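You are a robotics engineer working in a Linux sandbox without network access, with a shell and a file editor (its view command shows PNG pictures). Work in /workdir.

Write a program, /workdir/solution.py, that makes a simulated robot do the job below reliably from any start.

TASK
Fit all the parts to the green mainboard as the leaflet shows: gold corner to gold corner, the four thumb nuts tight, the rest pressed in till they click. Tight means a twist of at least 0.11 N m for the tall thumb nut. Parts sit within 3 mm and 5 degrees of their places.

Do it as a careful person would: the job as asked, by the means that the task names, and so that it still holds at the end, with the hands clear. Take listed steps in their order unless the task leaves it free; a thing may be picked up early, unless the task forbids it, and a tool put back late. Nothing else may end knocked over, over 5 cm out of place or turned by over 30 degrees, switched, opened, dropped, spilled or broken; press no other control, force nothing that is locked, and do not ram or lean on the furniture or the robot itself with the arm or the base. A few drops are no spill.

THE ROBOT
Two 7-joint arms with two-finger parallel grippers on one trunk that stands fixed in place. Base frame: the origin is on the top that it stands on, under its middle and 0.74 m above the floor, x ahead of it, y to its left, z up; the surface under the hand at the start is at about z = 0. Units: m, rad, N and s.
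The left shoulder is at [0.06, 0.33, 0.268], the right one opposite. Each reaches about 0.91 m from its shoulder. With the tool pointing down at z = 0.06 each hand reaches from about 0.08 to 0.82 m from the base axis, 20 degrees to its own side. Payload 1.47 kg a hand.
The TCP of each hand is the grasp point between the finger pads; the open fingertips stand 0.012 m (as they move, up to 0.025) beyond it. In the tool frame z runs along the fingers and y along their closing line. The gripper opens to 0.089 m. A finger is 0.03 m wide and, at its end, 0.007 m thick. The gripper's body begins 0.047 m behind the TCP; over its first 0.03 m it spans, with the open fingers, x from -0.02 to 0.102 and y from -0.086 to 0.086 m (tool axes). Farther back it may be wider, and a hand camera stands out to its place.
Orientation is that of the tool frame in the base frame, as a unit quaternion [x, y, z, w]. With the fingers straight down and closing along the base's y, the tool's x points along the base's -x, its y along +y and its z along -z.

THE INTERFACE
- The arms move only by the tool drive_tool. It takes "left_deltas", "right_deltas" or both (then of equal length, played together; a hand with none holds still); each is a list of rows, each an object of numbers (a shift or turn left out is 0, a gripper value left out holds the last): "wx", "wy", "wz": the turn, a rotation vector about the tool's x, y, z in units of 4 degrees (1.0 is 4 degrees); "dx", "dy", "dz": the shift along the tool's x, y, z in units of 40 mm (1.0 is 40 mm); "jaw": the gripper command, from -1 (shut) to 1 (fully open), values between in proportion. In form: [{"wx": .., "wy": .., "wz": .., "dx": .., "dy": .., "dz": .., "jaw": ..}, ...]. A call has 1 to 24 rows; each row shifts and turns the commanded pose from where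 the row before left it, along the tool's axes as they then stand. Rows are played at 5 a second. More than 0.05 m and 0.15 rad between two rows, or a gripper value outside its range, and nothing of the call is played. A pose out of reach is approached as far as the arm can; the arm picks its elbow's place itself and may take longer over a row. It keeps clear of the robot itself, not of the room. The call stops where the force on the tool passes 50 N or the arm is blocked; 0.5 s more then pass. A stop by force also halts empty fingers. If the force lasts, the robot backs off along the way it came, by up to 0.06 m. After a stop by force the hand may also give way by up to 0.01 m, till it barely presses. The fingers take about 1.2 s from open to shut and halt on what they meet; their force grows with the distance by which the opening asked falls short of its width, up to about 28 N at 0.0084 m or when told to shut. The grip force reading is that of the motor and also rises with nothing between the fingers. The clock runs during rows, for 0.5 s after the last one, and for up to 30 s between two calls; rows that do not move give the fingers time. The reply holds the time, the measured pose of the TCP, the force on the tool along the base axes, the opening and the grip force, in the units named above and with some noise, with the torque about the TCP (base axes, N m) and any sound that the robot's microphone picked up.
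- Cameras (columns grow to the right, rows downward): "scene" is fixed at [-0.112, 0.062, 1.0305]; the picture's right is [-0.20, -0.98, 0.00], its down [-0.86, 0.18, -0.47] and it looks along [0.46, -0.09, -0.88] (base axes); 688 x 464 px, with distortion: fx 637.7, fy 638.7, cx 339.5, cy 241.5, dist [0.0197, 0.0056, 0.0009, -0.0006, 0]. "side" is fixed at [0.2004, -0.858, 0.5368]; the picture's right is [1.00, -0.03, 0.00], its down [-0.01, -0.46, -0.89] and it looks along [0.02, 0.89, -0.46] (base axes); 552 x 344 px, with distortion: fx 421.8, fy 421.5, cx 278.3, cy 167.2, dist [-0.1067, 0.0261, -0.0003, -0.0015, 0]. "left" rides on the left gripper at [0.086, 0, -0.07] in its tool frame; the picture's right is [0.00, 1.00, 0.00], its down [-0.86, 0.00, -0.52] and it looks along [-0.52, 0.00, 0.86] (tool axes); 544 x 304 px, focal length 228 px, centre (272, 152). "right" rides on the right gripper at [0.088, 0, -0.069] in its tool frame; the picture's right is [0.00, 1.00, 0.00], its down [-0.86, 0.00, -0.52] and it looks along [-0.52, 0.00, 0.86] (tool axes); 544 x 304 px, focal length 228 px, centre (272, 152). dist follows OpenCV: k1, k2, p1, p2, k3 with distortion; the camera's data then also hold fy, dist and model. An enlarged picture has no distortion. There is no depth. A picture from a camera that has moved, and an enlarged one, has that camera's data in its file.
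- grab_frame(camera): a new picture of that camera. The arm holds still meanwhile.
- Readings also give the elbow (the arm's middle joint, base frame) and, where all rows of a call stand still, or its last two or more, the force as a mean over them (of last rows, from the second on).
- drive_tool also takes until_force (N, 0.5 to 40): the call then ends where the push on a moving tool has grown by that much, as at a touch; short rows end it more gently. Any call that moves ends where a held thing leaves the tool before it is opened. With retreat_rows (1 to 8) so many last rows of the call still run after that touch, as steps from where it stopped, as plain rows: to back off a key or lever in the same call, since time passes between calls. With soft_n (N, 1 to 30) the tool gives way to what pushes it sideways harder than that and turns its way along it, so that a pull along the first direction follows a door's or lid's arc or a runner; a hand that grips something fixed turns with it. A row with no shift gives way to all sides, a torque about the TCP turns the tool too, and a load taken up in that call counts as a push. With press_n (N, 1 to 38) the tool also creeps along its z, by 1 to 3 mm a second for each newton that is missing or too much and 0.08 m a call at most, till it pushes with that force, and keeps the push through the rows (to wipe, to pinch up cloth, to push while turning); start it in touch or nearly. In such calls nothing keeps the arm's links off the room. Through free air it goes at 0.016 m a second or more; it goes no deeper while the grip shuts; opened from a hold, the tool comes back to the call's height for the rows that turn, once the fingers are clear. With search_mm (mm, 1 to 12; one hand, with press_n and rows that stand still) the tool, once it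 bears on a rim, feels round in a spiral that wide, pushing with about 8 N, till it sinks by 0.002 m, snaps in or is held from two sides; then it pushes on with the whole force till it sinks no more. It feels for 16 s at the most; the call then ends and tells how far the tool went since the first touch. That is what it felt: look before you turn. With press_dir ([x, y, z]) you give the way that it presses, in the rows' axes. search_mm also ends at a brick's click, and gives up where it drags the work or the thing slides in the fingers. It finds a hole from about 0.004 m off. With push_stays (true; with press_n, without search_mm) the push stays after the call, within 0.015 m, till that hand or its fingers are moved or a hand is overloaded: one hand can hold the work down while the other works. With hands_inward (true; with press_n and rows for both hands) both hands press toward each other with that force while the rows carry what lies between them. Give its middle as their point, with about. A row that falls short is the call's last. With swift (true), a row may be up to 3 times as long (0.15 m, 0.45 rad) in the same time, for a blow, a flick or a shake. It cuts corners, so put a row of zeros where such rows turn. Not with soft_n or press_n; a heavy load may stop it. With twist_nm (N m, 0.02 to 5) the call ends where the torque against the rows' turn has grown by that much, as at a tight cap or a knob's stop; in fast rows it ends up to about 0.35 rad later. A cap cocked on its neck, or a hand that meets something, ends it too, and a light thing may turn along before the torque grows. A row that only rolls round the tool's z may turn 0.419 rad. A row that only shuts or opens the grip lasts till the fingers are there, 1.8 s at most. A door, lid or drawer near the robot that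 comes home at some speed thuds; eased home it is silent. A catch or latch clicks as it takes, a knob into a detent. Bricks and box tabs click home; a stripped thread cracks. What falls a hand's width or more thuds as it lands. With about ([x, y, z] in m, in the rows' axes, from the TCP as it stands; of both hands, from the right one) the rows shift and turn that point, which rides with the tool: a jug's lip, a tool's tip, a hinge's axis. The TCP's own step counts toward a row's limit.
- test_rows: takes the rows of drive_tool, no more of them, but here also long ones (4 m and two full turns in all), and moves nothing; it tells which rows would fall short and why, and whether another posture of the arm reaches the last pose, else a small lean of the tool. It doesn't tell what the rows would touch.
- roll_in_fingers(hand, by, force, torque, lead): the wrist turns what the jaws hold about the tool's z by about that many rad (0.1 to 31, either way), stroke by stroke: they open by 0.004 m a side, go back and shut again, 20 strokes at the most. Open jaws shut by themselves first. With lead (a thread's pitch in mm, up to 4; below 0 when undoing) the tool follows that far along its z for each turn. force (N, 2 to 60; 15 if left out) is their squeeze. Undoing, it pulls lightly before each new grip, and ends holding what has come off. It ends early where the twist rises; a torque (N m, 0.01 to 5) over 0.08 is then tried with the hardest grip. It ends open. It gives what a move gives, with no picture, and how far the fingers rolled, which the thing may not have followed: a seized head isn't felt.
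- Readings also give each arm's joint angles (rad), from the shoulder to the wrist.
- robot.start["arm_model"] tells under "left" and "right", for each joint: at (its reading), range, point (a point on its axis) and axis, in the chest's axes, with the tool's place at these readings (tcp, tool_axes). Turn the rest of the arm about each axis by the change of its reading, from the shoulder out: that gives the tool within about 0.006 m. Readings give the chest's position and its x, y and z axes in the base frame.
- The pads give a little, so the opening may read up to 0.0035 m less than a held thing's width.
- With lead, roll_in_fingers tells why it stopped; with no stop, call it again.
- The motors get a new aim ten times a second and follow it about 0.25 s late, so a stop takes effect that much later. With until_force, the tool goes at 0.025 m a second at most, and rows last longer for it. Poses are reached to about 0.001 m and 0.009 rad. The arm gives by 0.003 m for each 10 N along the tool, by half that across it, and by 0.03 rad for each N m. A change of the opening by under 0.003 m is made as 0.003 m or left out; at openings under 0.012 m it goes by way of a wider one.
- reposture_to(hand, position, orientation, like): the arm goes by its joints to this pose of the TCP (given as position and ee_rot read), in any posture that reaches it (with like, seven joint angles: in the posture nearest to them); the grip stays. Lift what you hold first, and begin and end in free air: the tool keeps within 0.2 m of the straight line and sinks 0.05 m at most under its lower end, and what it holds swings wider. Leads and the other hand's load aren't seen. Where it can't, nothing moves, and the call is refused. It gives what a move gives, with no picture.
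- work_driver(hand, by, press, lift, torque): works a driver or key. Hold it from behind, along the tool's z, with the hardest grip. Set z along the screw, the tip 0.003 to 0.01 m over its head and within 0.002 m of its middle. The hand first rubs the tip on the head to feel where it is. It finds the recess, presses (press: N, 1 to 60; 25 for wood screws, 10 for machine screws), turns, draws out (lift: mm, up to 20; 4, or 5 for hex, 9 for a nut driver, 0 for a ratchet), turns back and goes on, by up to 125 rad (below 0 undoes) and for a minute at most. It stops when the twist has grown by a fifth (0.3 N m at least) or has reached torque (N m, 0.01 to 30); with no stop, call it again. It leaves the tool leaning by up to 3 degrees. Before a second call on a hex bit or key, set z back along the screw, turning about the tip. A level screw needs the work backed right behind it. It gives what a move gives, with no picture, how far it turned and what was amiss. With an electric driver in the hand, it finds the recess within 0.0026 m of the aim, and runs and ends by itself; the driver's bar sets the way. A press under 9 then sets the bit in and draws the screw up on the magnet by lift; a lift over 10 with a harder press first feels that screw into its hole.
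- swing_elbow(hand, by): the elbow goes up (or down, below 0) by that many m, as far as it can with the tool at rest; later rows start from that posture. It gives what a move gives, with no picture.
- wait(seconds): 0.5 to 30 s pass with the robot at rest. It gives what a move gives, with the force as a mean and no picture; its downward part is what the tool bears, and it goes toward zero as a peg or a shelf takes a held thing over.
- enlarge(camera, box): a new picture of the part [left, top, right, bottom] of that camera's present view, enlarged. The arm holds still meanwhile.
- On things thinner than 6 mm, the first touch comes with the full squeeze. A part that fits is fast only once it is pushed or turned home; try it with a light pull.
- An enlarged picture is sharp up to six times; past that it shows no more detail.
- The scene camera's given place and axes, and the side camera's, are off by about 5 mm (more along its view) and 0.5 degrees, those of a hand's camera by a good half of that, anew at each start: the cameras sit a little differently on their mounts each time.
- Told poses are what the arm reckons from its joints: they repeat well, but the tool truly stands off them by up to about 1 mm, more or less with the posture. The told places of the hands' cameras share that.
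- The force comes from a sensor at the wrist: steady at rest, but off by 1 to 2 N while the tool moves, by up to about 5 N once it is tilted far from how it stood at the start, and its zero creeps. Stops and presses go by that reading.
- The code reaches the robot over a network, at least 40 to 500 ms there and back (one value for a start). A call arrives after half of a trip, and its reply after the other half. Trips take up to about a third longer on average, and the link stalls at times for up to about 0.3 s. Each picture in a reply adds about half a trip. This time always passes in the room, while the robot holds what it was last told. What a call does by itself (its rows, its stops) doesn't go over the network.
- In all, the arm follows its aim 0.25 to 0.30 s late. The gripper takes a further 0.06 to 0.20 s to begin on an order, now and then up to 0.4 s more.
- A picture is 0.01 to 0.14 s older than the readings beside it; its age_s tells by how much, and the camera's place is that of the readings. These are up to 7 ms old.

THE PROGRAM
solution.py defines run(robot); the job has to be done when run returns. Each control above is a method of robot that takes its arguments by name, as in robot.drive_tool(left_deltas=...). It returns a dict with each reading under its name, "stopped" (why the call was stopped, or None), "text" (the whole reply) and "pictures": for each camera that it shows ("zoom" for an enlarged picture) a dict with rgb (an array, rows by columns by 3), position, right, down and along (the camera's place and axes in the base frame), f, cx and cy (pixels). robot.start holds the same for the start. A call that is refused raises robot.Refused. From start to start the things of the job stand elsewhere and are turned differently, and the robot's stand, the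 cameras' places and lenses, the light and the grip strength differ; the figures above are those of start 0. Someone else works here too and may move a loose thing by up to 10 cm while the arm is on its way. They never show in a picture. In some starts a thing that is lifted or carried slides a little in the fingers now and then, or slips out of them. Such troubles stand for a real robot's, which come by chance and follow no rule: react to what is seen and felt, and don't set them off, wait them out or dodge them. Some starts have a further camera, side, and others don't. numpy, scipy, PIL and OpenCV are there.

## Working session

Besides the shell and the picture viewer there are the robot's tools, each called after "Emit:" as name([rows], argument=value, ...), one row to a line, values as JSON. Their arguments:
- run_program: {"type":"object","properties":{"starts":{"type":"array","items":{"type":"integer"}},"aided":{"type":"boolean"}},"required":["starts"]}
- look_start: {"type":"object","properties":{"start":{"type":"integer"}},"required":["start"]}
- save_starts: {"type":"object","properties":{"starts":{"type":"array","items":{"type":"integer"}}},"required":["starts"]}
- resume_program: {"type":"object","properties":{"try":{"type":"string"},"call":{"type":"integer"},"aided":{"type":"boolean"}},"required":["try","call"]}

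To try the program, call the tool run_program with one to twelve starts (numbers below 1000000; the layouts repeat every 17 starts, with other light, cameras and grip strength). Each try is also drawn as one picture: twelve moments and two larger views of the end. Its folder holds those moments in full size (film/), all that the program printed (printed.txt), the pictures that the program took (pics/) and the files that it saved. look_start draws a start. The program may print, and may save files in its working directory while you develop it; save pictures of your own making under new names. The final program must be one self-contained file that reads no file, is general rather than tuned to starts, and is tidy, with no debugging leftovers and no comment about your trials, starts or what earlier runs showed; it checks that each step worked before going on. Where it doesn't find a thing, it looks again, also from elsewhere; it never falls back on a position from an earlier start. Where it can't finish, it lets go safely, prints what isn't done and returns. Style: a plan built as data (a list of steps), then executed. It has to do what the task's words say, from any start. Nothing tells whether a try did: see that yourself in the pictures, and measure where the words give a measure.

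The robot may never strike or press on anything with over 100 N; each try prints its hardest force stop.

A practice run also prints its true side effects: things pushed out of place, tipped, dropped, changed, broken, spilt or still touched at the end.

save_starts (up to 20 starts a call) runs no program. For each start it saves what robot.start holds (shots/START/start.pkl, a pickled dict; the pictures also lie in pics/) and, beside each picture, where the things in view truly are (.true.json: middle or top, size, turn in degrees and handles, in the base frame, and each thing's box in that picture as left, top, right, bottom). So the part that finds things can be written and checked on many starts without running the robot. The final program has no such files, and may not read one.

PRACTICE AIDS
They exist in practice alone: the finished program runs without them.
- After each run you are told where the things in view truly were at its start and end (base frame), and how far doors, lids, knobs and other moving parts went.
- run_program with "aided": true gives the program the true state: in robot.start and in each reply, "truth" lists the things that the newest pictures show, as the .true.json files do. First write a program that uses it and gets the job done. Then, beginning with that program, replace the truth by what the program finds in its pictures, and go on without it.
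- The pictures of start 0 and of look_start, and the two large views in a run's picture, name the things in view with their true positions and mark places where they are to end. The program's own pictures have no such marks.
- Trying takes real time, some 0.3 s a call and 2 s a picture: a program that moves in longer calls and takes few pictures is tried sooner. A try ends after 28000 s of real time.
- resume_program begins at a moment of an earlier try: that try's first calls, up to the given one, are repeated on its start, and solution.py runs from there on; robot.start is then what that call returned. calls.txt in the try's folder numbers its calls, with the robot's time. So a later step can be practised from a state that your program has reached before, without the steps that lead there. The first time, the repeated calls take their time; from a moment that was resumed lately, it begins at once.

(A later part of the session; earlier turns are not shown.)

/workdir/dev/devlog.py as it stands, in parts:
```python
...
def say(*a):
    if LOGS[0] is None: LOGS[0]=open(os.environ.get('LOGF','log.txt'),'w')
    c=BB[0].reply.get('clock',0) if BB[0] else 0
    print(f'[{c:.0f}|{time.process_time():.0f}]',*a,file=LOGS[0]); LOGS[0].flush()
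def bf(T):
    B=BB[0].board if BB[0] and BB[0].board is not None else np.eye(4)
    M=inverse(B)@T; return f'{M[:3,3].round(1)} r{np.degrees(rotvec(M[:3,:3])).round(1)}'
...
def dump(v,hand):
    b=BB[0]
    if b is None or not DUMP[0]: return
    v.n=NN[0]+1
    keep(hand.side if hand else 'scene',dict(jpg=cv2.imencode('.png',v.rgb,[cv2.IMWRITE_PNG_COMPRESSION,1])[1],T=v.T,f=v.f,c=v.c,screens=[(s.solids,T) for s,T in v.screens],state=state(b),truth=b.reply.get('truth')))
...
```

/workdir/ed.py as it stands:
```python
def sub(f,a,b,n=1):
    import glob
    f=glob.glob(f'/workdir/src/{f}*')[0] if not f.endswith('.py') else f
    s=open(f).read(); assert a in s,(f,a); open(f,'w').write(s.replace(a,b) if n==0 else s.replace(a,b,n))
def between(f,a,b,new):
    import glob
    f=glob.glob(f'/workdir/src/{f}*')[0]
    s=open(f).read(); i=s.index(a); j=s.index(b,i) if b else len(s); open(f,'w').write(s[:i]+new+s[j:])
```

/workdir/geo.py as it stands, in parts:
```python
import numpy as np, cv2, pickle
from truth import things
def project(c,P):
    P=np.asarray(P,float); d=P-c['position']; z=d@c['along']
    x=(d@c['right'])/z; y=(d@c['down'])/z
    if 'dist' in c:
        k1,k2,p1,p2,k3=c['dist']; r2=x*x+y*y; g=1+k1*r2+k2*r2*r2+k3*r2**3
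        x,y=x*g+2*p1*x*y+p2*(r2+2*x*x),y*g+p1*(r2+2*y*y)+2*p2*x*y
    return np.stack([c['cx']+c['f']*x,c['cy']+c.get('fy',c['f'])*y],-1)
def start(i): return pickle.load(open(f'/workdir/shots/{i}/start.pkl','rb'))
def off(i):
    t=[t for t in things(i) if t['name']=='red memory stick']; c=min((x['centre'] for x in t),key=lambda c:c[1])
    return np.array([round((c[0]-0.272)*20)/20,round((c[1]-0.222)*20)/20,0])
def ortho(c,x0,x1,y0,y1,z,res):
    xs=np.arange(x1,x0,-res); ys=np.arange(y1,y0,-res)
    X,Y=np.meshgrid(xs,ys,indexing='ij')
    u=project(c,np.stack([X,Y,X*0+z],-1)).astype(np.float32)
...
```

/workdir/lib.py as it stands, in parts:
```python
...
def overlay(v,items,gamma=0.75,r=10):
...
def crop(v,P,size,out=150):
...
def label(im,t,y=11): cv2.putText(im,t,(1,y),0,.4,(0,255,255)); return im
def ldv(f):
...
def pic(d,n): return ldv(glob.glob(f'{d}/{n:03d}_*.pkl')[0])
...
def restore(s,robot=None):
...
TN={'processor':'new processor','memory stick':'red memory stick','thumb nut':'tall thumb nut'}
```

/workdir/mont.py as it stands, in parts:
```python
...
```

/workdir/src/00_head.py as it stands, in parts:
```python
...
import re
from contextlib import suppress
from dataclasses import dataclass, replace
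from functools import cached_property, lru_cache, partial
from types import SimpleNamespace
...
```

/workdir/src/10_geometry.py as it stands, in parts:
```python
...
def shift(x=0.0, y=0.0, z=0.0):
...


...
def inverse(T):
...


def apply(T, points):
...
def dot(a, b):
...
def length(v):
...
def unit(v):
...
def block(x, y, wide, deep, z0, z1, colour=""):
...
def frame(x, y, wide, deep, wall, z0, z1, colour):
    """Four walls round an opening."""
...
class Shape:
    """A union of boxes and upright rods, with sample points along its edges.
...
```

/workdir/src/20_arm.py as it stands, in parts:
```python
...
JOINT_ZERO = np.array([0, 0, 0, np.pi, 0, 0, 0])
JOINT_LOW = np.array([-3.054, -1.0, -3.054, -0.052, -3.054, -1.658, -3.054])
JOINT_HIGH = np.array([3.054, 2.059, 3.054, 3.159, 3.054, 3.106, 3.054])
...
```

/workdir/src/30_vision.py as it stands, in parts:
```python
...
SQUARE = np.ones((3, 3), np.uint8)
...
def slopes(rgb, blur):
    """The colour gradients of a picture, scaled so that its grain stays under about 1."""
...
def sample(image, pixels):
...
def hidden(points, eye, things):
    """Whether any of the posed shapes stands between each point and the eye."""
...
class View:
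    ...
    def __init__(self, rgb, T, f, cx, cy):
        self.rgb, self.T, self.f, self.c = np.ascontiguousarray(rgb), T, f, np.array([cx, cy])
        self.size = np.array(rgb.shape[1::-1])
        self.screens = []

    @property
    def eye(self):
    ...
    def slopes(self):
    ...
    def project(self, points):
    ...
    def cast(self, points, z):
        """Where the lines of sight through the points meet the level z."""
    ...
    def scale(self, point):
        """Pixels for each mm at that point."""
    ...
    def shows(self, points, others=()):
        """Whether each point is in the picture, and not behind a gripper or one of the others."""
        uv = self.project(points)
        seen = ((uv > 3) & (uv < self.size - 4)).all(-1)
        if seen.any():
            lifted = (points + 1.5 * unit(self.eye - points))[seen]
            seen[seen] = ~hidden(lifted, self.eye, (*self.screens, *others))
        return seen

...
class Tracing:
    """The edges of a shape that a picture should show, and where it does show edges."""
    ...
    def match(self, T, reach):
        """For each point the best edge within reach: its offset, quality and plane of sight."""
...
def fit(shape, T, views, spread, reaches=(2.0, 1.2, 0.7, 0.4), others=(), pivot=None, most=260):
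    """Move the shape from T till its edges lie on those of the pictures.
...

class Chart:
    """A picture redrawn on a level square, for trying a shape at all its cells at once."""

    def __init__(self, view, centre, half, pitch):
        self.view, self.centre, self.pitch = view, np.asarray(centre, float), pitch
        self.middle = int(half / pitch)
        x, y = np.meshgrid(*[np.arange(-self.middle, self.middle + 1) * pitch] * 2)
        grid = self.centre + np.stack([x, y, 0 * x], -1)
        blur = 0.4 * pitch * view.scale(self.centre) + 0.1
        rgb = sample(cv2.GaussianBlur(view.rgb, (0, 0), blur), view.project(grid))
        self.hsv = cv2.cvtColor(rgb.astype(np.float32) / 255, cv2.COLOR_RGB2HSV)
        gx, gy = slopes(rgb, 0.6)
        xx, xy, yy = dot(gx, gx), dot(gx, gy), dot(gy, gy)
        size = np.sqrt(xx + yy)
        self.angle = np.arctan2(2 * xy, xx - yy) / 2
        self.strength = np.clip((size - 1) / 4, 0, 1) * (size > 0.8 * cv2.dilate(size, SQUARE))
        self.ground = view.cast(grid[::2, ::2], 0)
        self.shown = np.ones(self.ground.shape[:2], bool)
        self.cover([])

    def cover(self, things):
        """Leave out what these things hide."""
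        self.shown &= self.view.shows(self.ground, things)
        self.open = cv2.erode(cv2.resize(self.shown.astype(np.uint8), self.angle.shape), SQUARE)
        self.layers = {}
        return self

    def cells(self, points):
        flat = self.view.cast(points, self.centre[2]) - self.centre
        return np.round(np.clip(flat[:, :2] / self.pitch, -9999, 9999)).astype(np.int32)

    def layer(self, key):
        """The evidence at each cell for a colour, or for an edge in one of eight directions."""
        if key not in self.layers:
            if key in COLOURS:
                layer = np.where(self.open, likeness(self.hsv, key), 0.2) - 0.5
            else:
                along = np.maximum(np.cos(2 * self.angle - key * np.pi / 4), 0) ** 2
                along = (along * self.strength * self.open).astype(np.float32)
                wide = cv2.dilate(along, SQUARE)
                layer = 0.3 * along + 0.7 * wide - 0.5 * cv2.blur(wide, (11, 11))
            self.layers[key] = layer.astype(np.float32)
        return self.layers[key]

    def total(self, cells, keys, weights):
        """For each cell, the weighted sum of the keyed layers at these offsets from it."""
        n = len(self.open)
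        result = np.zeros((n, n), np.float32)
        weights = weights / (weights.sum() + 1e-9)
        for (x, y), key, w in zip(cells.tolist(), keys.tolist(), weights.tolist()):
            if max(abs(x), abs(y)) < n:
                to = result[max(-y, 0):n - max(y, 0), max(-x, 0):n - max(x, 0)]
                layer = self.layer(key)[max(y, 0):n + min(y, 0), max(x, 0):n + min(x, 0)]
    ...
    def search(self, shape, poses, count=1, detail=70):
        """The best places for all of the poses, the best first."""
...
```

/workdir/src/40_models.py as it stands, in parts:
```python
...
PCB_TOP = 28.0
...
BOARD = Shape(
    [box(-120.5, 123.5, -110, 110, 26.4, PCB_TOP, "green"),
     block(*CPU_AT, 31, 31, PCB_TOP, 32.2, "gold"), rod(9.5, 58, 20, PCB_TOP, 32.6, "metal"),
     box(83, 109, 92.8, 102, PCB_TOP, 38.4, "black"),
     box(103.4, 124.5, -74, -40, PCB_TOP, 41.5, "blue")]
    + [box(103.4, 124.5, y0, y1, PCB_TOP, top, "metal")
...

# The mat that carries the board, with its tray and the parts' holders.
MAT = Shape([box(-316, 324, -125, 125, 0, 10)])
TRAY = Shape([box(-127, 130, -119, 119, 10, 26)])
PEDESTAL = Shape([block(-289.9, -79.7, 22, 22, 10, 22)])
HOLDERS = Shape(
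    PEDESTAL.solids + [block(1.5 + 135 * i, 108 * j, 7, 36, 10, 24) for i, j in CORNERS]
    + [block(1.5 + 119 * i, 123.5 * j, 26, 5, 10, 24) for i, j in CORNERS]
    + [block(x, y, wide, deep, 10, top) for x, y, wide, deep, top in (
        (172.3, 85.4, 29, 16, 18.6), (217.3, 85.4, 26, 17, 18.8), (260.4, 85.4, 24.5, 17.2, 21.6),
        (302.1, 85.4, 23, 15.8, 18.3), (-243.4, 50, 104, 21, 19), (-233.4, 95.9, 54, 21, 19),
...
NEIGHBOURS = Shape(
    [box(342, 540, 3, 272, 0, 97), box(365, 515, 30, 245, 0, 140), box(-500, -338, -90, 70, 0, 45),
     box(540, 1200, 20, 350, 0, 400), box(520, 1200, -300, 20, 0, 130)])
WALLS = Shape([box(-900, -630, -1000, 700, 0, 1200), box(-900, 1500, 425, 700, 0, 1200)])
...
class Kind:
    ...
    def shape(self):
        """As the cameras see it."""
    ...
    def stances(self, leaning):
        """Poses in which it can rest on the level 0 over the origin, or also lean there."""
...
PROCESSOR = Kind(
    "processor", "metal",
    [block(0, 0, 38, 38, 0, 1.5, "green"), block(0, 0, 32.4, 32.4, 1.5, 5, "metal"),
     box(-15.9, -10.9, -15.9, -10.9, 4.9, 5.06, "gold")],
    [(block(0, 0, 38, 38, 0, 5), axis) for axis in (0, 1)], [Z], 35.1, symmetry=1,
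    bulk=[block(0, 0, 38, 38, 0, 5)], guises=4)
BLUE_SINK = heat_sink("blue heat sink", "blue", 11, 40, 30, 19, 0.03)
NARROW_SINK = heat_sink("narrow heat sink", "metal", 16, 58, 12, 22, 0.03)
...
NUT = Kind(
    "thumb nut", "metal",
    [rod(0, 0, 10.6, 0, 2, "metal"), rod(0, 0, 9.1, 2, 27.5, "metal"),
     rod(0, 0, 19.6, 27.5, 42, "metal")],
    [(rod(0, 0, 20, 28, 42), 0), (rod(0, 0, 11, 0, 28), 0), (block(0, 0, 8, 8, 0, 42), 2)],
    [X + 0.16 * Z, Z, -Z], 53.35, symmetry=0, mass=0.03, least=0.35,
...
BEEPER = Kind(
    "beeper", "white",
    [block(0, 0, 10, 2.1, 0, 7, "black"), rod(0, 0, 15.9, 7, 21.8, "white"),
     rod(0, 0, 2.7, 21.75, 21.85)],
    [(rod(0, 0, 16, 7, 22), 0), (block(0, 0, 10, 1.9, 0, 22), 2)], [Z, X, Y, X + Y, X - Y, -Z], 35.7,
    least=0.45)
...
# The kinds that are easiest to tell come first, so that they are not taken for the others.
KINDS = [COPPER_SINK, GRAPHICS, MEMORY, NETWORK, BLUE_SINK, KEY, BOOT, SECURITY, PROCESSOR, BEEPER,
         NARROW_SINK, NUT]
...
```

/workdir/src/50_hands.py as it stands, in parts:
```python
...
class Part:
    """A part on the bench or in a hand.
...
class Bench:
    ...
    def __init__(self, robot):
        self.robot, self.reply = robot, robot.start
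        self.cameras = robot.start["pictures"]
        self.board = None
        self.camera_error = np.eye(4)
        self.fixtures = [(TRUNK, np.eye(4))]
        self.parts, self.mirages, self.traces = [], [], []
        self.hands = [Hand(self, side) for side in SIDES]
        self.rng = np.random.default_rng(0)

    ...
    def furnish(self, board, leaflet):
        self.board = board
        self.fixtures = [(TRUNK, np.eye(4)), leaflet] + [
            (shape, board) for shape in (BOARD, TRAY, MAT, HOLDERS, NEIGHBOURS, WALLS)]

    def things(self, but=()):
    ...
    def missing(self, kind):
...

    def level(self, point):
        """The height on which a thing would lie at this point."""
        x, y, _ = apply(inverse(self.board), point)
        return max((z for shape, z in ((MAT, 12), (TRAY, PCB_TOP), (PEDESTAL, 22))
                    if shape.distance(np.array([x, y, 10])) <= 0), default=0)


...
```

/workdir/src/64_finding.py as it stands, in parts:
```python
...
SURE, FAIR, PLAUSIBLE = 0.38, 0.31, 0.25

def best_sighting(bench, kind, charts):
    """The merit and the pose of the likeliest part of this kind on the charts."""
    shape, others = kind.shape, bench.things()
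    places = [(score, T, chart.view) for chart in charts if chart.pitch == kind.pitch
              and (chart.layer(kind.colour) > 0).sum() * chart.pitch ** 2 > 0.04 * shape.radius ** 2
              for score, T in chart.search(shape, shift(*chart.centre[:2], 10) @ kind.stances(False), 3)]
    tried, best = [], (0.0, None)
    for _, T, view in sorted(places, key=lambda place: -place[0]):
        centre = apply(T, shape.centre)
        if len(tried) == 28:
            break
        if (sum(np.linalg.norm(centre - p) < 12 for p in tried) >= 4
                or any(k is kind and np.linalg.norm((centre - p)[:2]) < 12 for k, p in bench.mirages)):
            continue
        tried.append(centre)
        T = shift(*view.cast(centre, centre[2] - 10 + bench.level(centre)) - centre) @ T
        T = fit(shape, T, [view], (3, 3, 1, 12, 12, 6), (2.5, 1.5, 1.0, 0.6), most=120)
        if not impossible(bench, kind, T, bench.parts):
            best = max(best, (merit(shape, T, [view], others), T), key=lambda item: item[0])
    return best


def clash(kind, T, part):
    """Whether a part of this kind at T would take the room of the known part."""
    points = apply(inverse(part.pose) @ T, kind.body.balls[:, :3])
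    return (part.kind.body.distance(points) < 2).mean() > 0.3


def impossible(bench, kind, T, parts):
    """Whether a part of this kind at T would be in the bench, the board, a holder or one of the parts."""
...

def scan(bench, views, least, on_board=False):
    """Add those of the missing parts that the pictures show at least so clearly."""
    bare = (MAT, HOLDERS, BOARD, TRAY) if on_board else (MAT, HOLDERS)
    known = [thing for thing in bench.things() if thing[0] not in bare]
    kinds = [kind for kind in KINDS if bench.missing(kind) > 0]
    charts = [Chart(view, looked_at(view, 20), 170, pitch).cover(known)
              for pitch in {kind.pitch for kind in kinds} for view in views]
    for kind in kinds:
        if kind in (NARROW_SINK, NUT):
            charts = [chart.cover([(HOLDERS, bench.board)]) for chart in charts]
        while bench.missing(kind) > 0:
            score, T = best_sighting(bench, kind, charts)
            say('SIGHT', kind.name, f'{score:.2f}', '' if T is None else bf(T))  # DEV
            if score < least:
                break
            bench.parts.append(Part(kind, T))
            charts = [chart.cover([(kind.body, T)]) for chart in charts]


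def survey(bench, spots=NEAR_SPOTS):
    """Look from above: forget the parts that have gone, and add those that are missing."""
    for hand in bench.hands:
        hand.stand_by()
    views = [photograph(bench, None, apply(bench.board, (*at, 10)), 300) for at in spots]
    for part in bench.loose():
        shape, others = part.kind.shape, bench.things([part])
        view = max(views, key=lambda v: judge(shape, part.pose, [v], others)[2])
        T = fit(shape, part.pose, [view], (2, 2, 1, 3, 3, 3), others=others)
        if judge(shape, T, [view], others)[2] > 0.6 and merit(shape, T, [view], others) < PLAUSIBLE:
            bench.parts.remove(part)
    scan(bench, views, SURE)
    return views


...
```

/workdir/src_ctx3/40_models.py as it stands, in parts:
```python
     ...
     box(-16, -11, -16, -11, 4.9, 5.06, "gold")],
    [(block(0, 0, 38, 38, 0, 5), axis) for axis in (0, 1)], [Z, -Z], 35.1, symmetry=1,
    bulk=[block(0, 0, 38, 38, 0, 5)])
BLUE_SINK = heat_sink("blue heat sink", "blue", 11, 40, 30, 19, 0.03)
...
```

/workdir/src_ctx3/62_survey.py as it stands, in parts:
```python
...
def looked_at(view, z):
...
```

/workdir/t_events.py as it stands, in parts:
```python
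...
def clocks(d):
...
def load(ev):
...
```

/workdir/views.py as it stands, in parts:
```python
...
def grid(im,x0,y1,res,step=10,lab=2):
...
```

View /workdir/v/a.png

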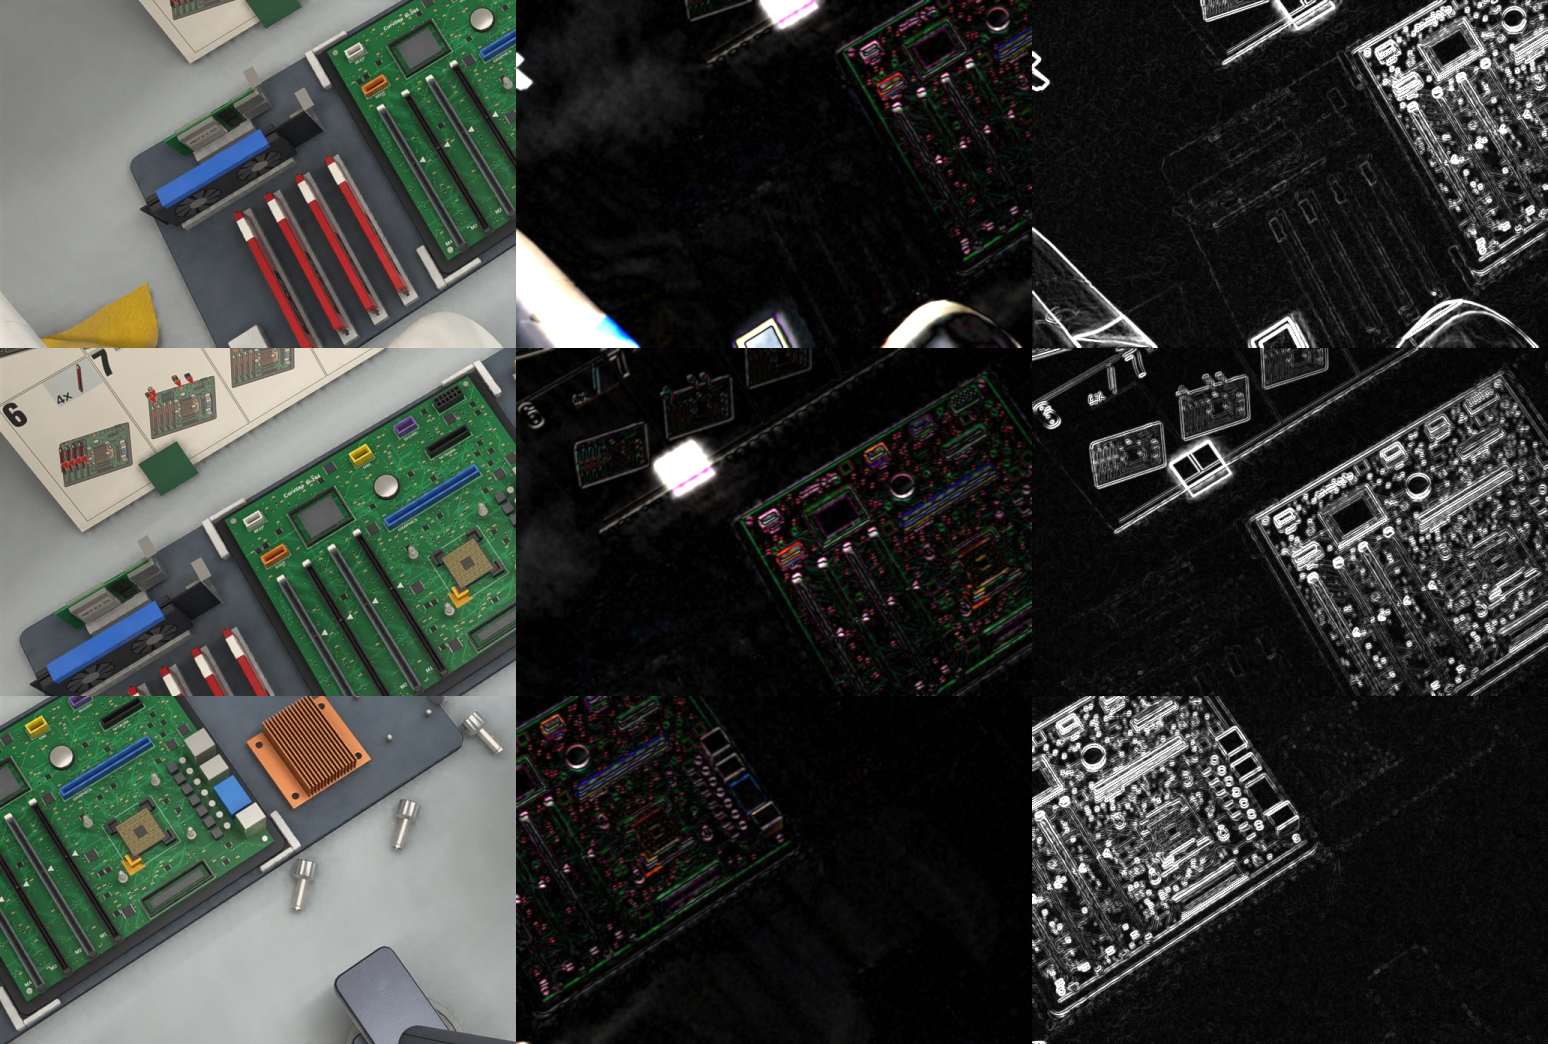

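```bash
cd /workdir; cat t_events.py; cat t_sink.py | head -40; cat truth.py | head -30; python - <<'EOF'
exec(open('lib.py').read())
v=pic('runs/023_start77',21); print(v.d['truth'][2]); print(len(v.d['truth']),[t['name'] for t in v.d['truth']])
EOF
```

```text
"""events(run): the examine() events of a run: (dir, kind, views, state, logged score)"""
exec(open('lib.py').read())
import re
def clocks(d):
    f=d+'/clocks.pk'
    if not os.path.exists(f):
        pickle.dump([(int(os.path.basename(p).split('_')[0]),os.path.basename(p).split('_')[1][:-4],pickle.load(open(p,'rb'))['state']['reply']['clock']) for p in sorted(glob.glob(d+'/[0-9]*_*.pkl'))],open(f,'wb'))
    return sorted(pickle.load(open(f,'rb')))
def events(run):
    for d in sorted(glob.glob(f'runs/{run}_start*')):
        C=clocks(d); L=open(d+'/log.txt').read().splitlines(); nv=0; ev=None
        for l in L:
            t=float(l[1:l.index('|')]) if l.startswith('[') and '|' in l[:8] else 0
            m=re.search(r'PIN ([a-z ]+?) \[.*-> ([\d.]+)',l)
            if m and (ev is None or ev['kind']==m[1] and t>ev['t']+1):
                n=max(k for k,c,tt in C if tt<t+0.6); ev=dict(d=d,kind=m[1],t=t,n=n,count=2 if ev is None else 3,score=float(m[2]))
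            if ev and ('PICK' in l or 'SETBACK' in l):
                ev['end']=l.split('] ',1)[1][:40]; yield ev; ev=None
def load(ev):
    vs=[pic(ev['d'],ev['n']-i) for i in range(ev['count'])]; b=restore(vs[0].d['state']); kind=next(k for k in KINDS if k.name==ev['kind'])
    p=min(b.loose(kind),key=lambda p:length(vs[0].project(p.centre)-vs[0].size/2)+length(vs[1].project(p.centre)-vs[1].size/2))
    return b,p,vs
def after(ev,p):
    s=pic(ev['d'],ev['n']+1).d['state']; c=[T for k,T,i in s['parts'] if KINDS[k] is p.kind]
    return min(c,key=lambda T:distance(T,p.pose)) if c else None
exec(open('t_events.py').read())
def one(ev):
    b,p,vs=load(ev); s=pinpoint(b,p,vs); sh=p.kind.shape; o=b.things([p]); c=pic(ev['d'],ev['n']+1)
    best=max([polish(sh,p.pose@F,vs+[c],o,b.rng,(3,3,3,6,6,6),40) for F in [np.eye(4)]*2+list(p.kind.twins)],key=lambda r:r[0])
    d=np.abs(apply(best[1],sh.centre)-p.centre).max(); a=np.degrees(np.arccos(np.clip(best[1][:3,2]@p.pose[:3,2],-1,1)))
    fl=max(polish(sh,p.pose@F,vs,o,b.rng)[0] for F in p.kind.twins)
    return f"{ev['d'][-2:]} {ev['kind'][:1]} {s:.2f}/{fl:.2f} d{d:.1f} a{a:.0f}",np.hstack([label(overlay(crop(v,p.centre,72,180),[(sh,p.pose,(0,0,255),150)],r=10),f"{ev['d'][-2:]} {merit(sh,p.pose,[v],o):.2f}") for v in vs[:2]+[c]])
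if __name__=='__main__':
    from multiprocessing import Pool
    E=sorted([e for e in events('021') if e['kind'][:4] in ('blue','narr') and 'PICK' in e['end']],key=lambda e:e['kind'])
    R=Pool(2).map(one,E,1); print(' | '.join(r[0] for r in R)); ims=[r[1] for r in R]
    while len(ims)%3: ims.append(0*ims[0])
    cv2.imwrite('v/a.png',np.vstack([np.hstack(ims[i:i+3]) for i in range(0,len(ims),3)]))
import json,glob,sys
def things(i):
    out=[]
    for f in sorted(glob.glob(f'shots/{i}/pics/*.true.json')):
        for t in json.load(open(f))['things']:
            if not any(o['name']==t['name'] and o['centre']==t['centre'] for o in out): out.append(t)
    return out
if __name__=='__main__':
    names={}
    for i in range(17):
        for t in things(i): names.setdefault(t['name'],[]).append((i,t))
    for n,l in names.items():
        print(n,l[0][1]['size'], set(k for _,t in l for k in t))
        if n=='red memory stick': l=l[::4]
        for i,t in l: print('  ',i,t['centre'],t['yaw'],t['tilt'],t['foot_top_z'])
{'name': 'tall thumb nut', 'centre': [0.229, -0.215, 0.02], 'size': [0.02, 0.02, 0.042], 'yaw': -104.0, 'tilt': 90, 'foot_top_z': [0.007, 0.032]}
16 ['copper heat sink', 'new processor', 'tall thumb nut', 'tall thumb nut', 'tall thumb nut', 'tall thumb nut', 'red memory stick', 'red memory stick', 'red memory stick', 'red memory stick', 'graphics card', 'network card', 'narrow heat sink', 'blue heat sink', 'boot module', 'security module']
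```

```bash
cd /workdir; cat > t_false.py <<'EOF'
exec(open('t_events.py').read())
def feats(shape,T,views,others):
    A,W,ch=np.zeros((2,2)),np.zeros((2,2)),np.zeros(8)
    for view in views:
        t=Tracing(view,shape,T,others,300)
        if not len(t.local): continue
        def q(P):
            o,qu,_=t.match(P,.5); return t.weight*qu*np.exp(-.5*(o/max(.5*t.scale,1.1))**2)
        al=unit(view.project(apply(T,t.local+t.tangent))-view.project(apply(T,t.local)))
        A+=(al.T*q(T))@al; W+=(al.T*t.weight)@al
        w,V=np.linalg.eigh((al.T*t.weight)@al); V=view.T[:3,:2]@V
        for k in range(8):
            ch[k]+=q(shift(*V@[np.cos(k*np.pi/4),np.sin(k*np.pi/4)]*min(shape.radius*.9,25))@T).sum()
    n=np.trace(W)+1; e=np.trace(A)/n; R=.04*n*np.eye(2)
    return dict(e=e,bal=np.sqrt(max(np.linalg.det(A+e*R),0)/np.linalg.det(W+R)),ch=ch/n,m=merit(shape,T,views,others))
def one(d):
    C=clocks(d); ns=[n for n,c,t in C if c=='scene'][2:10]; vs=[pic(d,n) for n in ns]; b=restore(vs[0].d['state']); tr=[t for v in vs for t in v.d['truth']]
    global merit,KINDS
    K=KINDS; KINDS=K[:8]; scan(b,vs,SURE); KINDS=K; out=[]; m0=merit
    known=[t for t in b.things() if t[0] not in (MAT,HOLDERS)]
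    charts=[Chart(v,looked_at(v,20),170,p).cover(known) for p in (1.2,) for v in vs]
    for kind in (PROCESSOR,NARROW_SINK,NUT):
        if kind is NARROW_SINK: charts=[c.cover([(HOLDERS,b.board)]) for c in charts]
        true=[1000*np.array(t['centre']) for t in tr if t['name']==TN.get(kind.name,kind.name)]
        for rep in range(5 if kind is NUT else 2):
            L=[]
            def spy(shape,T,views,others=()):
                global merit; merit=m0
                f=feats(shape,T,views,others); merit=spy; c=apply(T,shape.centre)
                L.append(dict(f,T=T,kind=kind.name,d=min([length(c-p) for p in true],default=99),at=apply(inverse(b.board),c),run=d[5:],view=views[0].name)); return f['m']
            merit=spy; best_sighting(b,kind,charts); merit=m0
            T=[l for l in L if l['d']<7]; out+=[l for l in L if l['d']>25 and l['m']>.15]
            if not T: break
            t=max(T,key=lambda l:l['m']); out.append(t); b.parts.append(Part(kind,t['T'])); charts=[c.cover([(kind.body,t['T'])]) for c in charts]
    return out
if __name__=='__main__':
    from multiprocessing import Pool
    R=sum(Pool(2).map(one,sorted(glob.glob('runs/02[13]_start*')),1),[]); pickle.dump(R,open('v/false.pk','wb'))
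EOF
time python t_false.py; cat > /tmp/t.py <<'EOF'
exec(open('lib.py').read())
R=pickle.load(open('v/false.pk','rb'))
F={'m':lambda r:r['m'],'bal':lambda r:r['m']*r['bal']/r['e'],'chmean':lambda r:r['m']*(1-r['ch'].mean()/r['e']),'chmax':lambda r:r['m']*(1-.7*np.sort(r['ch'])[-2:].mean()/r['e']),'both':lambda r:r['m']*(r['bal']-r['ch'].mean())/r['e']}
for k in ('processor','narrow heat sink','thumb nut'):
    print(k,sum(r['kind']==k and r['d']<7 for r in R))
    for n,f in F.items():
        t=np.sort([f(r) for r in R if r['kind']==k and r['d']<7]); fa={}
        for r in R:
            if r['kind']==k and r['d']>25: fa[r['run']]=max(fa.get(r['run'],0),f(r))
        print(f'  {n:7}',t[:9],f'med {np.median(t):.2f}','| false',np.sort(list(fa.values()))[::-1][:9])
EOF
python /tmp/t.py
```

```text
processor 16
  m       [0.48 0.53 0.56 0.57 0.57 0.59 0.61 0.61 0.63] med 0.62 | false [0.5  0.47 0.47 0.42 0.42 0.39 0.39 0.38 0.36]
  bal     [0.48 0.54 0.56 0.57 0.58 0.59 0.59 0.6  0.6 ] med 0.60 | false [0.49 0.47 0.47 0.41 0.4  0.39 0.39 0.36 0.35]
  chmean  [0.46 0.49 0.5  0.5  0.52 0.55 0.55 0.58 0.59] med 0.58 | false [0.4  0.39 0.37 0.36 0.34 0.32 0.31 0.31 0.3 ]
  chmax   [0.44 0.45 0.45 0.45 0.47 0.52 0.53 0.56 0.56] med 0.56 | false [0.38 0.38 0.35 0.32 0.31 0.3  0.29 0.29 0.29]
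  both    [0.46 0.47 0.49 0.5  0.51 0.55 0.55 0.55 0.58] med 0.57 | false [0.4  0.39 0.37 0.35 0.34 0.32 0.31 0.31 0.31]
narrow heat sink 19
  m       [0.43 0.51 0.53 0.53 0.55 0.56 0.56 0.58 0.59] med 0.63 | false [0.55 0.53 0.52 0.52 0.51 0.51 0.51 0.51 0.5 ]
  bal     [0.43 0.51 0.51 0.52 0.54 0.54 0.54 0.56 0.57] med 0.58 | false [0.46 0.4  0.39 0.39 0.37 0.36 0.35 0.35 0.35]
  chmean  [0.32 0.44 0.44 0.47 0.48 0.48 0.49 0.5  0.5 ] med 0.51 | false [0.42 0.42 0.39 0.37 0.37 0.36 0.36 0.35 0.35]
  chmax   [0.32 0.34 0.36 0.41 0.41 0.41 0.42 0.44 0.46] med 0.48 | false [0.34 0.32 0.3  0.29 0.27 0.27 0.27 0.27 0.27]
  both    [0.32 0.4  0.42 0.44 0.44 0.46 0.48 0.48 0.5 ] med 0.50 | false [0.36 0.29 0.29 0.26 0.25 0.24 0.24 0.24 0.23]
thumb nut 63
  m       [0.26 0.3  0.32 0.34 0.37 0.37 0.39 0.39 0.41] med 0.48 | false [0.47 0.43 0.42 0.42 0.41 0.41 0.4  0.37 0.36]
  bal     [0.26 0.29 0.3  0.33 0.36 0.38 0.39 0.39 0.39] med 0.47 | false [0.45 0.43 0.42 0.4  0.38 0.37 0.37 0.35 0.35]
  chmean  [0.21 0.22 0.24 0.27 0.3  0.32 0.32 0.34 0.34] med 0.41 | false [0.38 0.37 0.36 0.36 0.33 0.32 0.31 0.3  0.3 ]
  chmax   [0.19 0.2  0.23 0.27 0.28 0.29 0.3  0.3  0.31] med 0.39 | false [0.36 0.35 0.34 0.33 0.3  0.29 0.28 0.28 0.27]
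  both    [0.19 0.23 0.23 0.26 0.3  0.31 0.32 0.33 0.34] med 0.40 | false [0.37 0.36 0.36 0.36 0.31 0.29 0.29 0.28 0.27]
real	3m23.010s
user	6m35.415s
sys	0m2.956s
```

```bash
cd /workdir; cat > /tmp/t.py <<'EOF'
exec(open('lib.py').read())
R=pickle.load(open('v/false.pk','rb')); ims=[]
def im(r):
    k=next(k for k in KINDS if k.name==r['kind']); v=ldv(f"runs/{r['run']}/{r['view']}.pkl"); c=apply(r['T'],k.shape.centre)
    return label(label(overlay(crop(v,c,80,130),[(k.shape,r['T'],(0,255,0) if r['d']<7 else (0,0,255),50)],r=5),f"{r['m']:.2f} {r['bal']/r['e']:.2f} {r['ch'].mean():.2f}"),f"{r['run'][-2:]} {r['at'][0]:.0f},{r['at'][1]:.0f}",126)
def top(k):
    out=[]
    for r in sorted([r for r in R if r['kind']==k and r['d']>25],key=lambda r:-r['m']):
        if not any(o['run']==r['run'] and length(o['at']-r['at'])<40 for o in out): out.append(r)
    return out
rows=[sorted([r for r in R if r['kind']=='thumb nut' and r['d']<7],key=lambda r:r['m'])[:12],top('thumb nut')[:12],top('thumb nut')[12:24],top('processor')[:12],top('narrow heat sink')[:12]]
cv2.imwrite('v/a.png',np.vstack([np.hstack([im(r) for r in row]) for row in rows]))
EOF
python /tmp/t.py
```

```text
(no output)
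```

View /workdir/v/a.png

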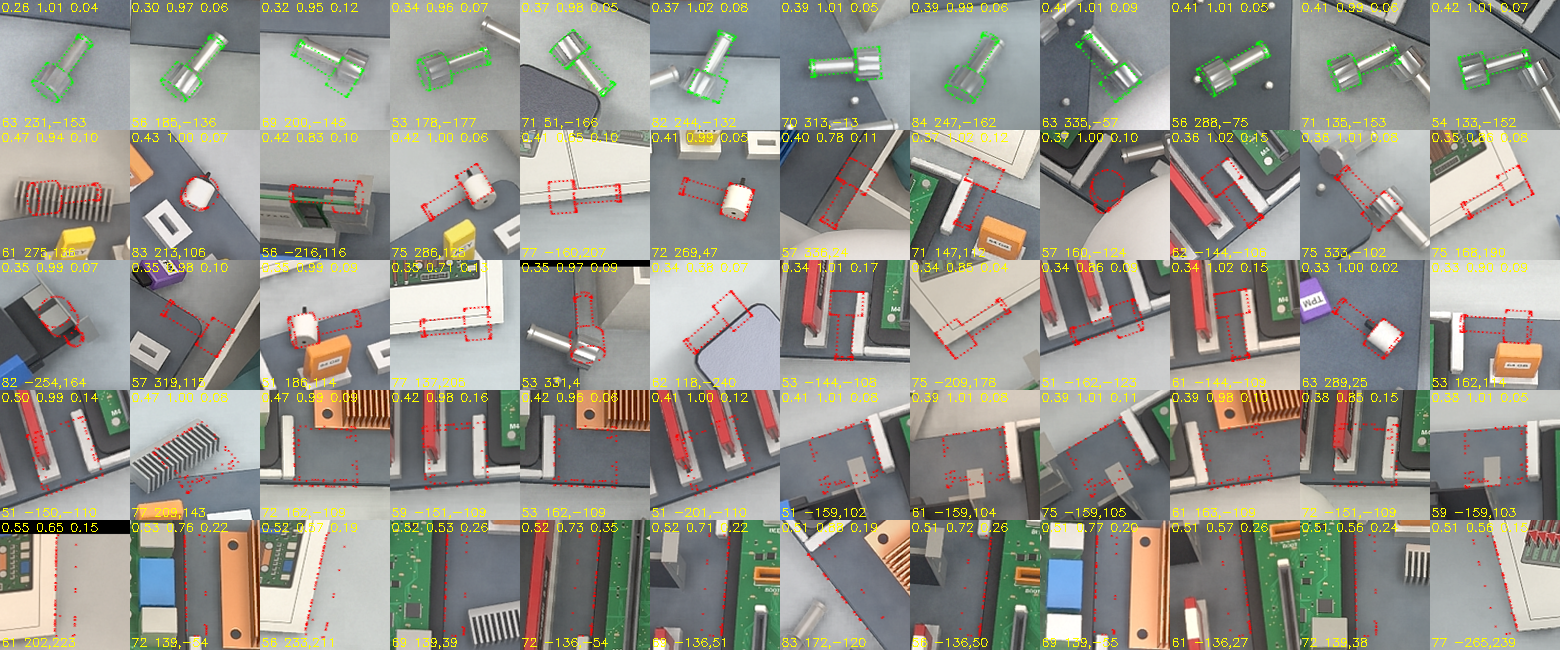

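```bash
cd /workdir; cat ed.py; cat > /tmp/e.py <<'EOF'
from ed import *
sub('00','from contextlib import suppress\n','from contextlib import suppress\nfrom copy import copy\n')
sub('20','[-3.054, -1.0, -3.054','[-3.054, -0.92, -3.054')
sub('30','''        self.screens = []

''','''        self.screens, self.admits = [], None

''')
sub('30','''        seen = ((uv > 3) & (uv < self.size - 4)).all(-1)
''','''        seen = ((uv > 3) & (uv < self.size - 4)).all(-1)
        if self.admits:
            seen &= self.admits(points)
''')
between('30','class Chart:','    def layer(self','''class Chart:
    """A picture redrawn on a level square, for trying a shape at all its cells at once.

    Its excerpt is the picture without those parts of it that the chart leaves out.
    """

    def __init__(self, view, centre, half, pitch):
        self.view, self.centre, self.pitch = view, np.asarray(centre, float), pitch
        self.middle = int(half / pitch)
        x, y = np.meshgrid(*[np.arange(-self.middle, self.middle + 1) * pitch] * 2)
        self.grid = self.centre + np.stack([x, y, 0 * x], -1)
        blur = 0.4 * pitch * view.scale(self.centre) + 0.1
        self.rgb = sample(cv2.GaussianBlur(view.rgb, (0, 0), blur), view.project(self.grid))
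        self.hsv = cv2.cvtColor(self.rgb.astype(np.float32) / 255, cv2.COLOR_RGB2HSV)
        gx, gy = slopes(self.rgb, 0.6)
        xx, xy, yy = dot(gx, gx), dot(gx, gy), dot(gy, gy)
        size = np.sqrt(xx + yy)
        self.angle = np.arctan2(2 * xy, xx - yy) / 2
        self.strength = np.clip((size - 1) / 4, 0, 1) * (size > 0.8 * cv2.dilate(size, SQUARE))
        self.ground = view.cast(self.grid[::2, ::2], 0)
        self.shown, self.covered = view.shows(self.ground), []
        self.excerpt = copy(view)
        self.excerpt.admits = self.admits
        self.cover([])

    def cover(self, things):
        """Leave out where these things are seen, with a margin."""
        new = [(shape, T) for shape, T in things if not any(shape is s and T is P for s, P in self.covered)]
        if new or not things:
            self.covered += new
            self.shown &= ~hidden(self.ground.reshape(-1, 3), self.view.eye, new).reshape(self.shown.shape)
            self.open = cv2.erode(cv2.resize(self.shown.astype(np.uint8), self.angle.shape), SQUARE,
                                  iterations=round(2.4 / self.pitch))
            self.layers = {}
        return self

    def cells(self, points):
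        flat = self.view.cast(points, self.centre[2]) - self.centre
        return np.round(np.clip(flat[:, :2] / self.pitch, -9999, 9999)).astype(np.int32)

    def admits(self, points):
        columns, rows = np.clip(self.cells(points) + self.middle, 0, 2 * self.middle).T
        return self.open[rows, columns] > 0

''')
sub('40','''# The mat that carries''','''COMPONENTS = Shape(BOARD.solids[1:] + frame(1.5, 0, 259, 240, 9, 10, PCB_TOP, ""))

# The mat that carries''')
sub('40','''TRAY = Shape(''','''MAT_RIM = Shape(frame(4, 0, 642, 252, 3, 0, 10, ""))
TRAY = Shape(''')
sub('40','''    PEDESTAL.solids + [block(1.5''','''    [block(1.5''')
sub('40','for axis in (0, 1)], [Z], 35.1, symmetry=1,\n    bulk=[block(0, 0, 38, 38, 0, 5)], guises=4)','for axis in (0, 1)], [Z, -Z], 35.1, symmetry=1,\n    bulk=[block(0, 0, 38, 38, 0, 5)], guises=4, least=0.36)')
sub('40','SECURITY, PROCESSOR, BEEPER,','SECURITY, BEEPER, PROCESSOR,')
sub('50','(BOARD, TRAY, MAT, HOLDERS, NEIGHBOURS, WALLS)','(BOARD, TRAY, MAT, PEDESTAL, HOLDERS, NEIGHBOURS, WALLS)')
sub('50','''        self.board = None
''','''        self.board = self.overview = None
''')
between('64','def best_sighting','def clash','''def best_sighting(bench, kind, charts):
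    """The merit and the pose of the likeliest part of this kind on the charts."""
    shape, others = kind.shape, bench.things()
    places = [(score, T, chart) for chart in charts if chart.pitch == kind.pitch
              and (chart.layer(kind.colour) > 0).sum() * chart.pitch ** 2 > 0.04 * shape.radius ** 2
              for score, T in chart.search(shape, shift(*chart.centre[:2], 10) @ kind.stances(False), 3)]
    tried, best = [], (0.0, None)
    for _, T, chart in sorted(places, key=lambda place: -place[0]):
        centre, view = apply(T, shape.centre), chart.view
        if len(tried) == 28:
            break
        if sum(length(centre - p) < 12 for p in tried) >= 4 or bench.fooled(kind, centre):
            continue
        tried.append(centre)
        T = shift(*view.cast(centre, centre[2] - 10 + bench.level(centre)) - centre) @ T
        T = fit(shape, T, [view], (3, 3, 1, 12, 12, 6), (2.5, 1.5, 1.0, 0.6), most=120)
        if not impossible(bench, kind, T, bench.parts):
            best = max(best, (merit(shape, T, [chart.excerpt], others), T), key=lambda item: item[0])
    return best


''')
between('64','def scan(','def survey','''def backdrop(bench, kind, on_board):
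    """The known things whose edges and colours must not be taken for those of a part of this kind."""
    shapes = [COMPONENTS] if on_board else [BOARD, TRAY]
    if kind.colour == "metal":
        shapes += [MAT_RIM, HOLDERS] + [PEDESTAL] * (kind is not PROCESSOR)
    return ([thing for thing in bench.things() if thing[0] not in (BOARD, TRAY, MAT, PEDESTAL, HOLDERS)]
            + [(shape, bench.board) for shape in shapes])


def scan(bench, views, least, on_board=False):
    """Add those of the missing parts that the pictures show at least so clearly."""
    kinds = [kind for kind in KINDS if bench.missing(kind) > 0]
    charts = [Chart(view, looked_at(view, 20), 170, pitch)
              for pitch in {kind.pitch for kind in kinds} for view in views]
    for kind in kinds:
        while bench.missing(kind) > 0:
            known = backdrop(bench, kind, on_board)
            score, T = best_sighting(bench, kind, [chart.cover(known) for chart in charts])
            say('SIGHT', kind.name, f'{score:.2f}', '' if T is None else bf(T))  # DEV
            if score < least:
                break
            bench.parts.append(Part(kind, T))


''')
sub('50','''    def level(self, point):''','''    def fooled(self, kind, point):
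        """Whether something at this point has been taken for a part of this kind before."""
        return any(k is kind and length((point - p)[:2]) < 15 for k, p in self.mirages)

    def level(self, point):''')
EOF
python /tmp/e.py; cat > t_scan2.py <<'EOF'
"""first scan on the tiles of real runs: true scores, misses, best false"""
exec(open('t_events.py').read())
def one(d):
    C=clocks(d); ns=[n for n,c,t in C if c=='scene'][2:10]; vs=[pic(d,n) for n in ns]; b=restore(vs[0].d['state']); tr=[t for v in vs for t in v.d['truth']]
    global best_sighting
    bs=best_sighting; out=[]; t0=time.process_time(); extra={}
    def spy(b,k,ch):
        m,T=bs(b,k,ch); true=[1000*np.array(t['centre']) for t in tr if t['name']==TN.get(k.name,k.name)]
        dd=min([length(apply(T,k.shape.centre)-p) for p in true],default=-1) if T is not None else 99
        out.append((k.name,m,dd,T,d)); return (m if dd<25 else 0),T
    best_sighting=spy; m0=b.missing; b.missing=lambda k:m0(k)+(k in(NUT,PROCESSOR,NARROW_SINK,BEEPER) and m0(k)>-1); scan(b,vs,.15); best_sighting=bs
    print(d[-2:],f'{time.process_time()-t0:.0f}s','missed',[(k.name[:6],m0(k)) for k in KINDS if m0(k)>0],flush=True); return out
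if __name__=='__main__':
    from multiprocessing import Pool
    R=sum(Pool(2).map(one,sorted(glob.glob(sys.argv[1])),1),[]); pickle.dump(R,open('v/scan.pk','wb'))
    for k in KINDS:
        print(f'{k.name[:8]:8}',np.sort([r[1] for r in R if r[0]==k.name and r[2]<25])[:(24 if k is BEEPER else 10)],'false',np.sort([r[1] for r in R if r[0]==k.name and r[2]>=25])[::-1][:8])
EOF
time python t_scan2.py 'runs/02[13]_start*'
```

```text
def sub(f,a,b,n=1):
    import glob
    f=glob.glob(f'/workdir/src/{f}*')[0] if not f.endswith('.py') else f
    s=open(f).read(); assert a in s,(f,a); open(f,'w').write(s.replace(a,b) if n==0 else s.replace(a,b,n))
def between(f,a,b,new):
    import glob
    f=glob.glob(f'/workdir/src/{f}*')[0]
    s=open(f).read(); i=s.index(a); j=s.index(b,i) if b else len(s); open(f,'w').write(s[:i]+new+s[j:])
51 23s missed [('copper', 1), ('thumb ', 2)]
52 25s missed []
53 23s missed [('proces', 1)]
54 25s missed []
57 20s missed [('copper', 1), ('memory', 3), ('proces', 1), ('thumb ', 2)]
56 25s missed []
59 20s missed [('graphi', 1), ('narrow', 1), ('thumb ', 4)]
61 22s missed [('narrow', 1), ('thumb ', 2)]
62 22s missed [('thumb ', 1)]
63 22s missed [('proces', 1)]
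69 21s missed []
70 19s missed [('thumb ', 2)]
71 20s missed [('proces', 1), ('thumb ', 1)]
72 19s missed [('thumb ', 3)]
77 16s missed [('copper', 1), ('securi', 1), ('proces', 1), ('narrow', 1), ('thumb ', 3)]
75 18s missed [('memory', 4), ('thumb ', 1)]
81 20s missed []
82 21s missed [('graphi', 1)]
83 20s missed []
84 20s missed [('thumb ', 1)]
copper h [0.41 0.5  0.59 0.62 0.67 0.73 0.74 0.76 0.77 0.85] false [0.12 0.12 0.11]
graphics [0.42 0.51 0.51 0.52 0.53 0.54 0.55 0.56 0.57 0.58] false [0.61 0.45]
memory s [0.31 0.4  0.43 0.43 0.45 0.46 0.47 0.48 0.48 0.49] false [0.57 0.22]
network  [0.31 0.41 0.42 0.44 0.48 0.52 0.52 0.54 0.54 0.54] false []
blue hea [0.38 0.45 0.48 0.51 0.54 0.55 0.61 0.64 0.64 0.66] false []
licence  [0.51 0.54 0.54 0.55 0.56 0.56 0.57 0.57 0.58 0.58] false []
boot mod [0.62 0.64 0.64 0.64 0.66 0.67 0.67 0.67 0.67 0.68] false []
security [0.36 0.36 0.42 0.44 0.52 0.58 0.58 0.63 0.64 0.67] false [0.]
beeper   [0.45 0.47 0.48 0.49 0.49 0.5  0.5  0.51 0.52 0.53 0.54 0.55 0.55 0.56 0.56 0.57 0.57 0.57 0.58 0.59 0.6  0.62 0.62 0.62] false []
processo [0.33 0.52 0.59 0.6  0.62 0.63 0.65 0.65 0.65 0.66] false [0.53 0.52 0.44 0.41 0.4  0.4  0.39 0.36]
narrow h [0.46 0.51 0.53 0.53 0.55 0.55 0.56 0.56 0.59 0.63] false [0.53 0.53 0.51 0.51 0.51 0.5  0.5  0.48]
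thumb nu [0.13 0.23 0.25 0.3  0.31 0.32 0.32 0.35 0.37 0.37] false [0.48 0.48 0.42 0.4  0.37 0.35 0.35 0.3 ]
real	3m34.548s
user	7m0.186s
sys	0m3.411s
```

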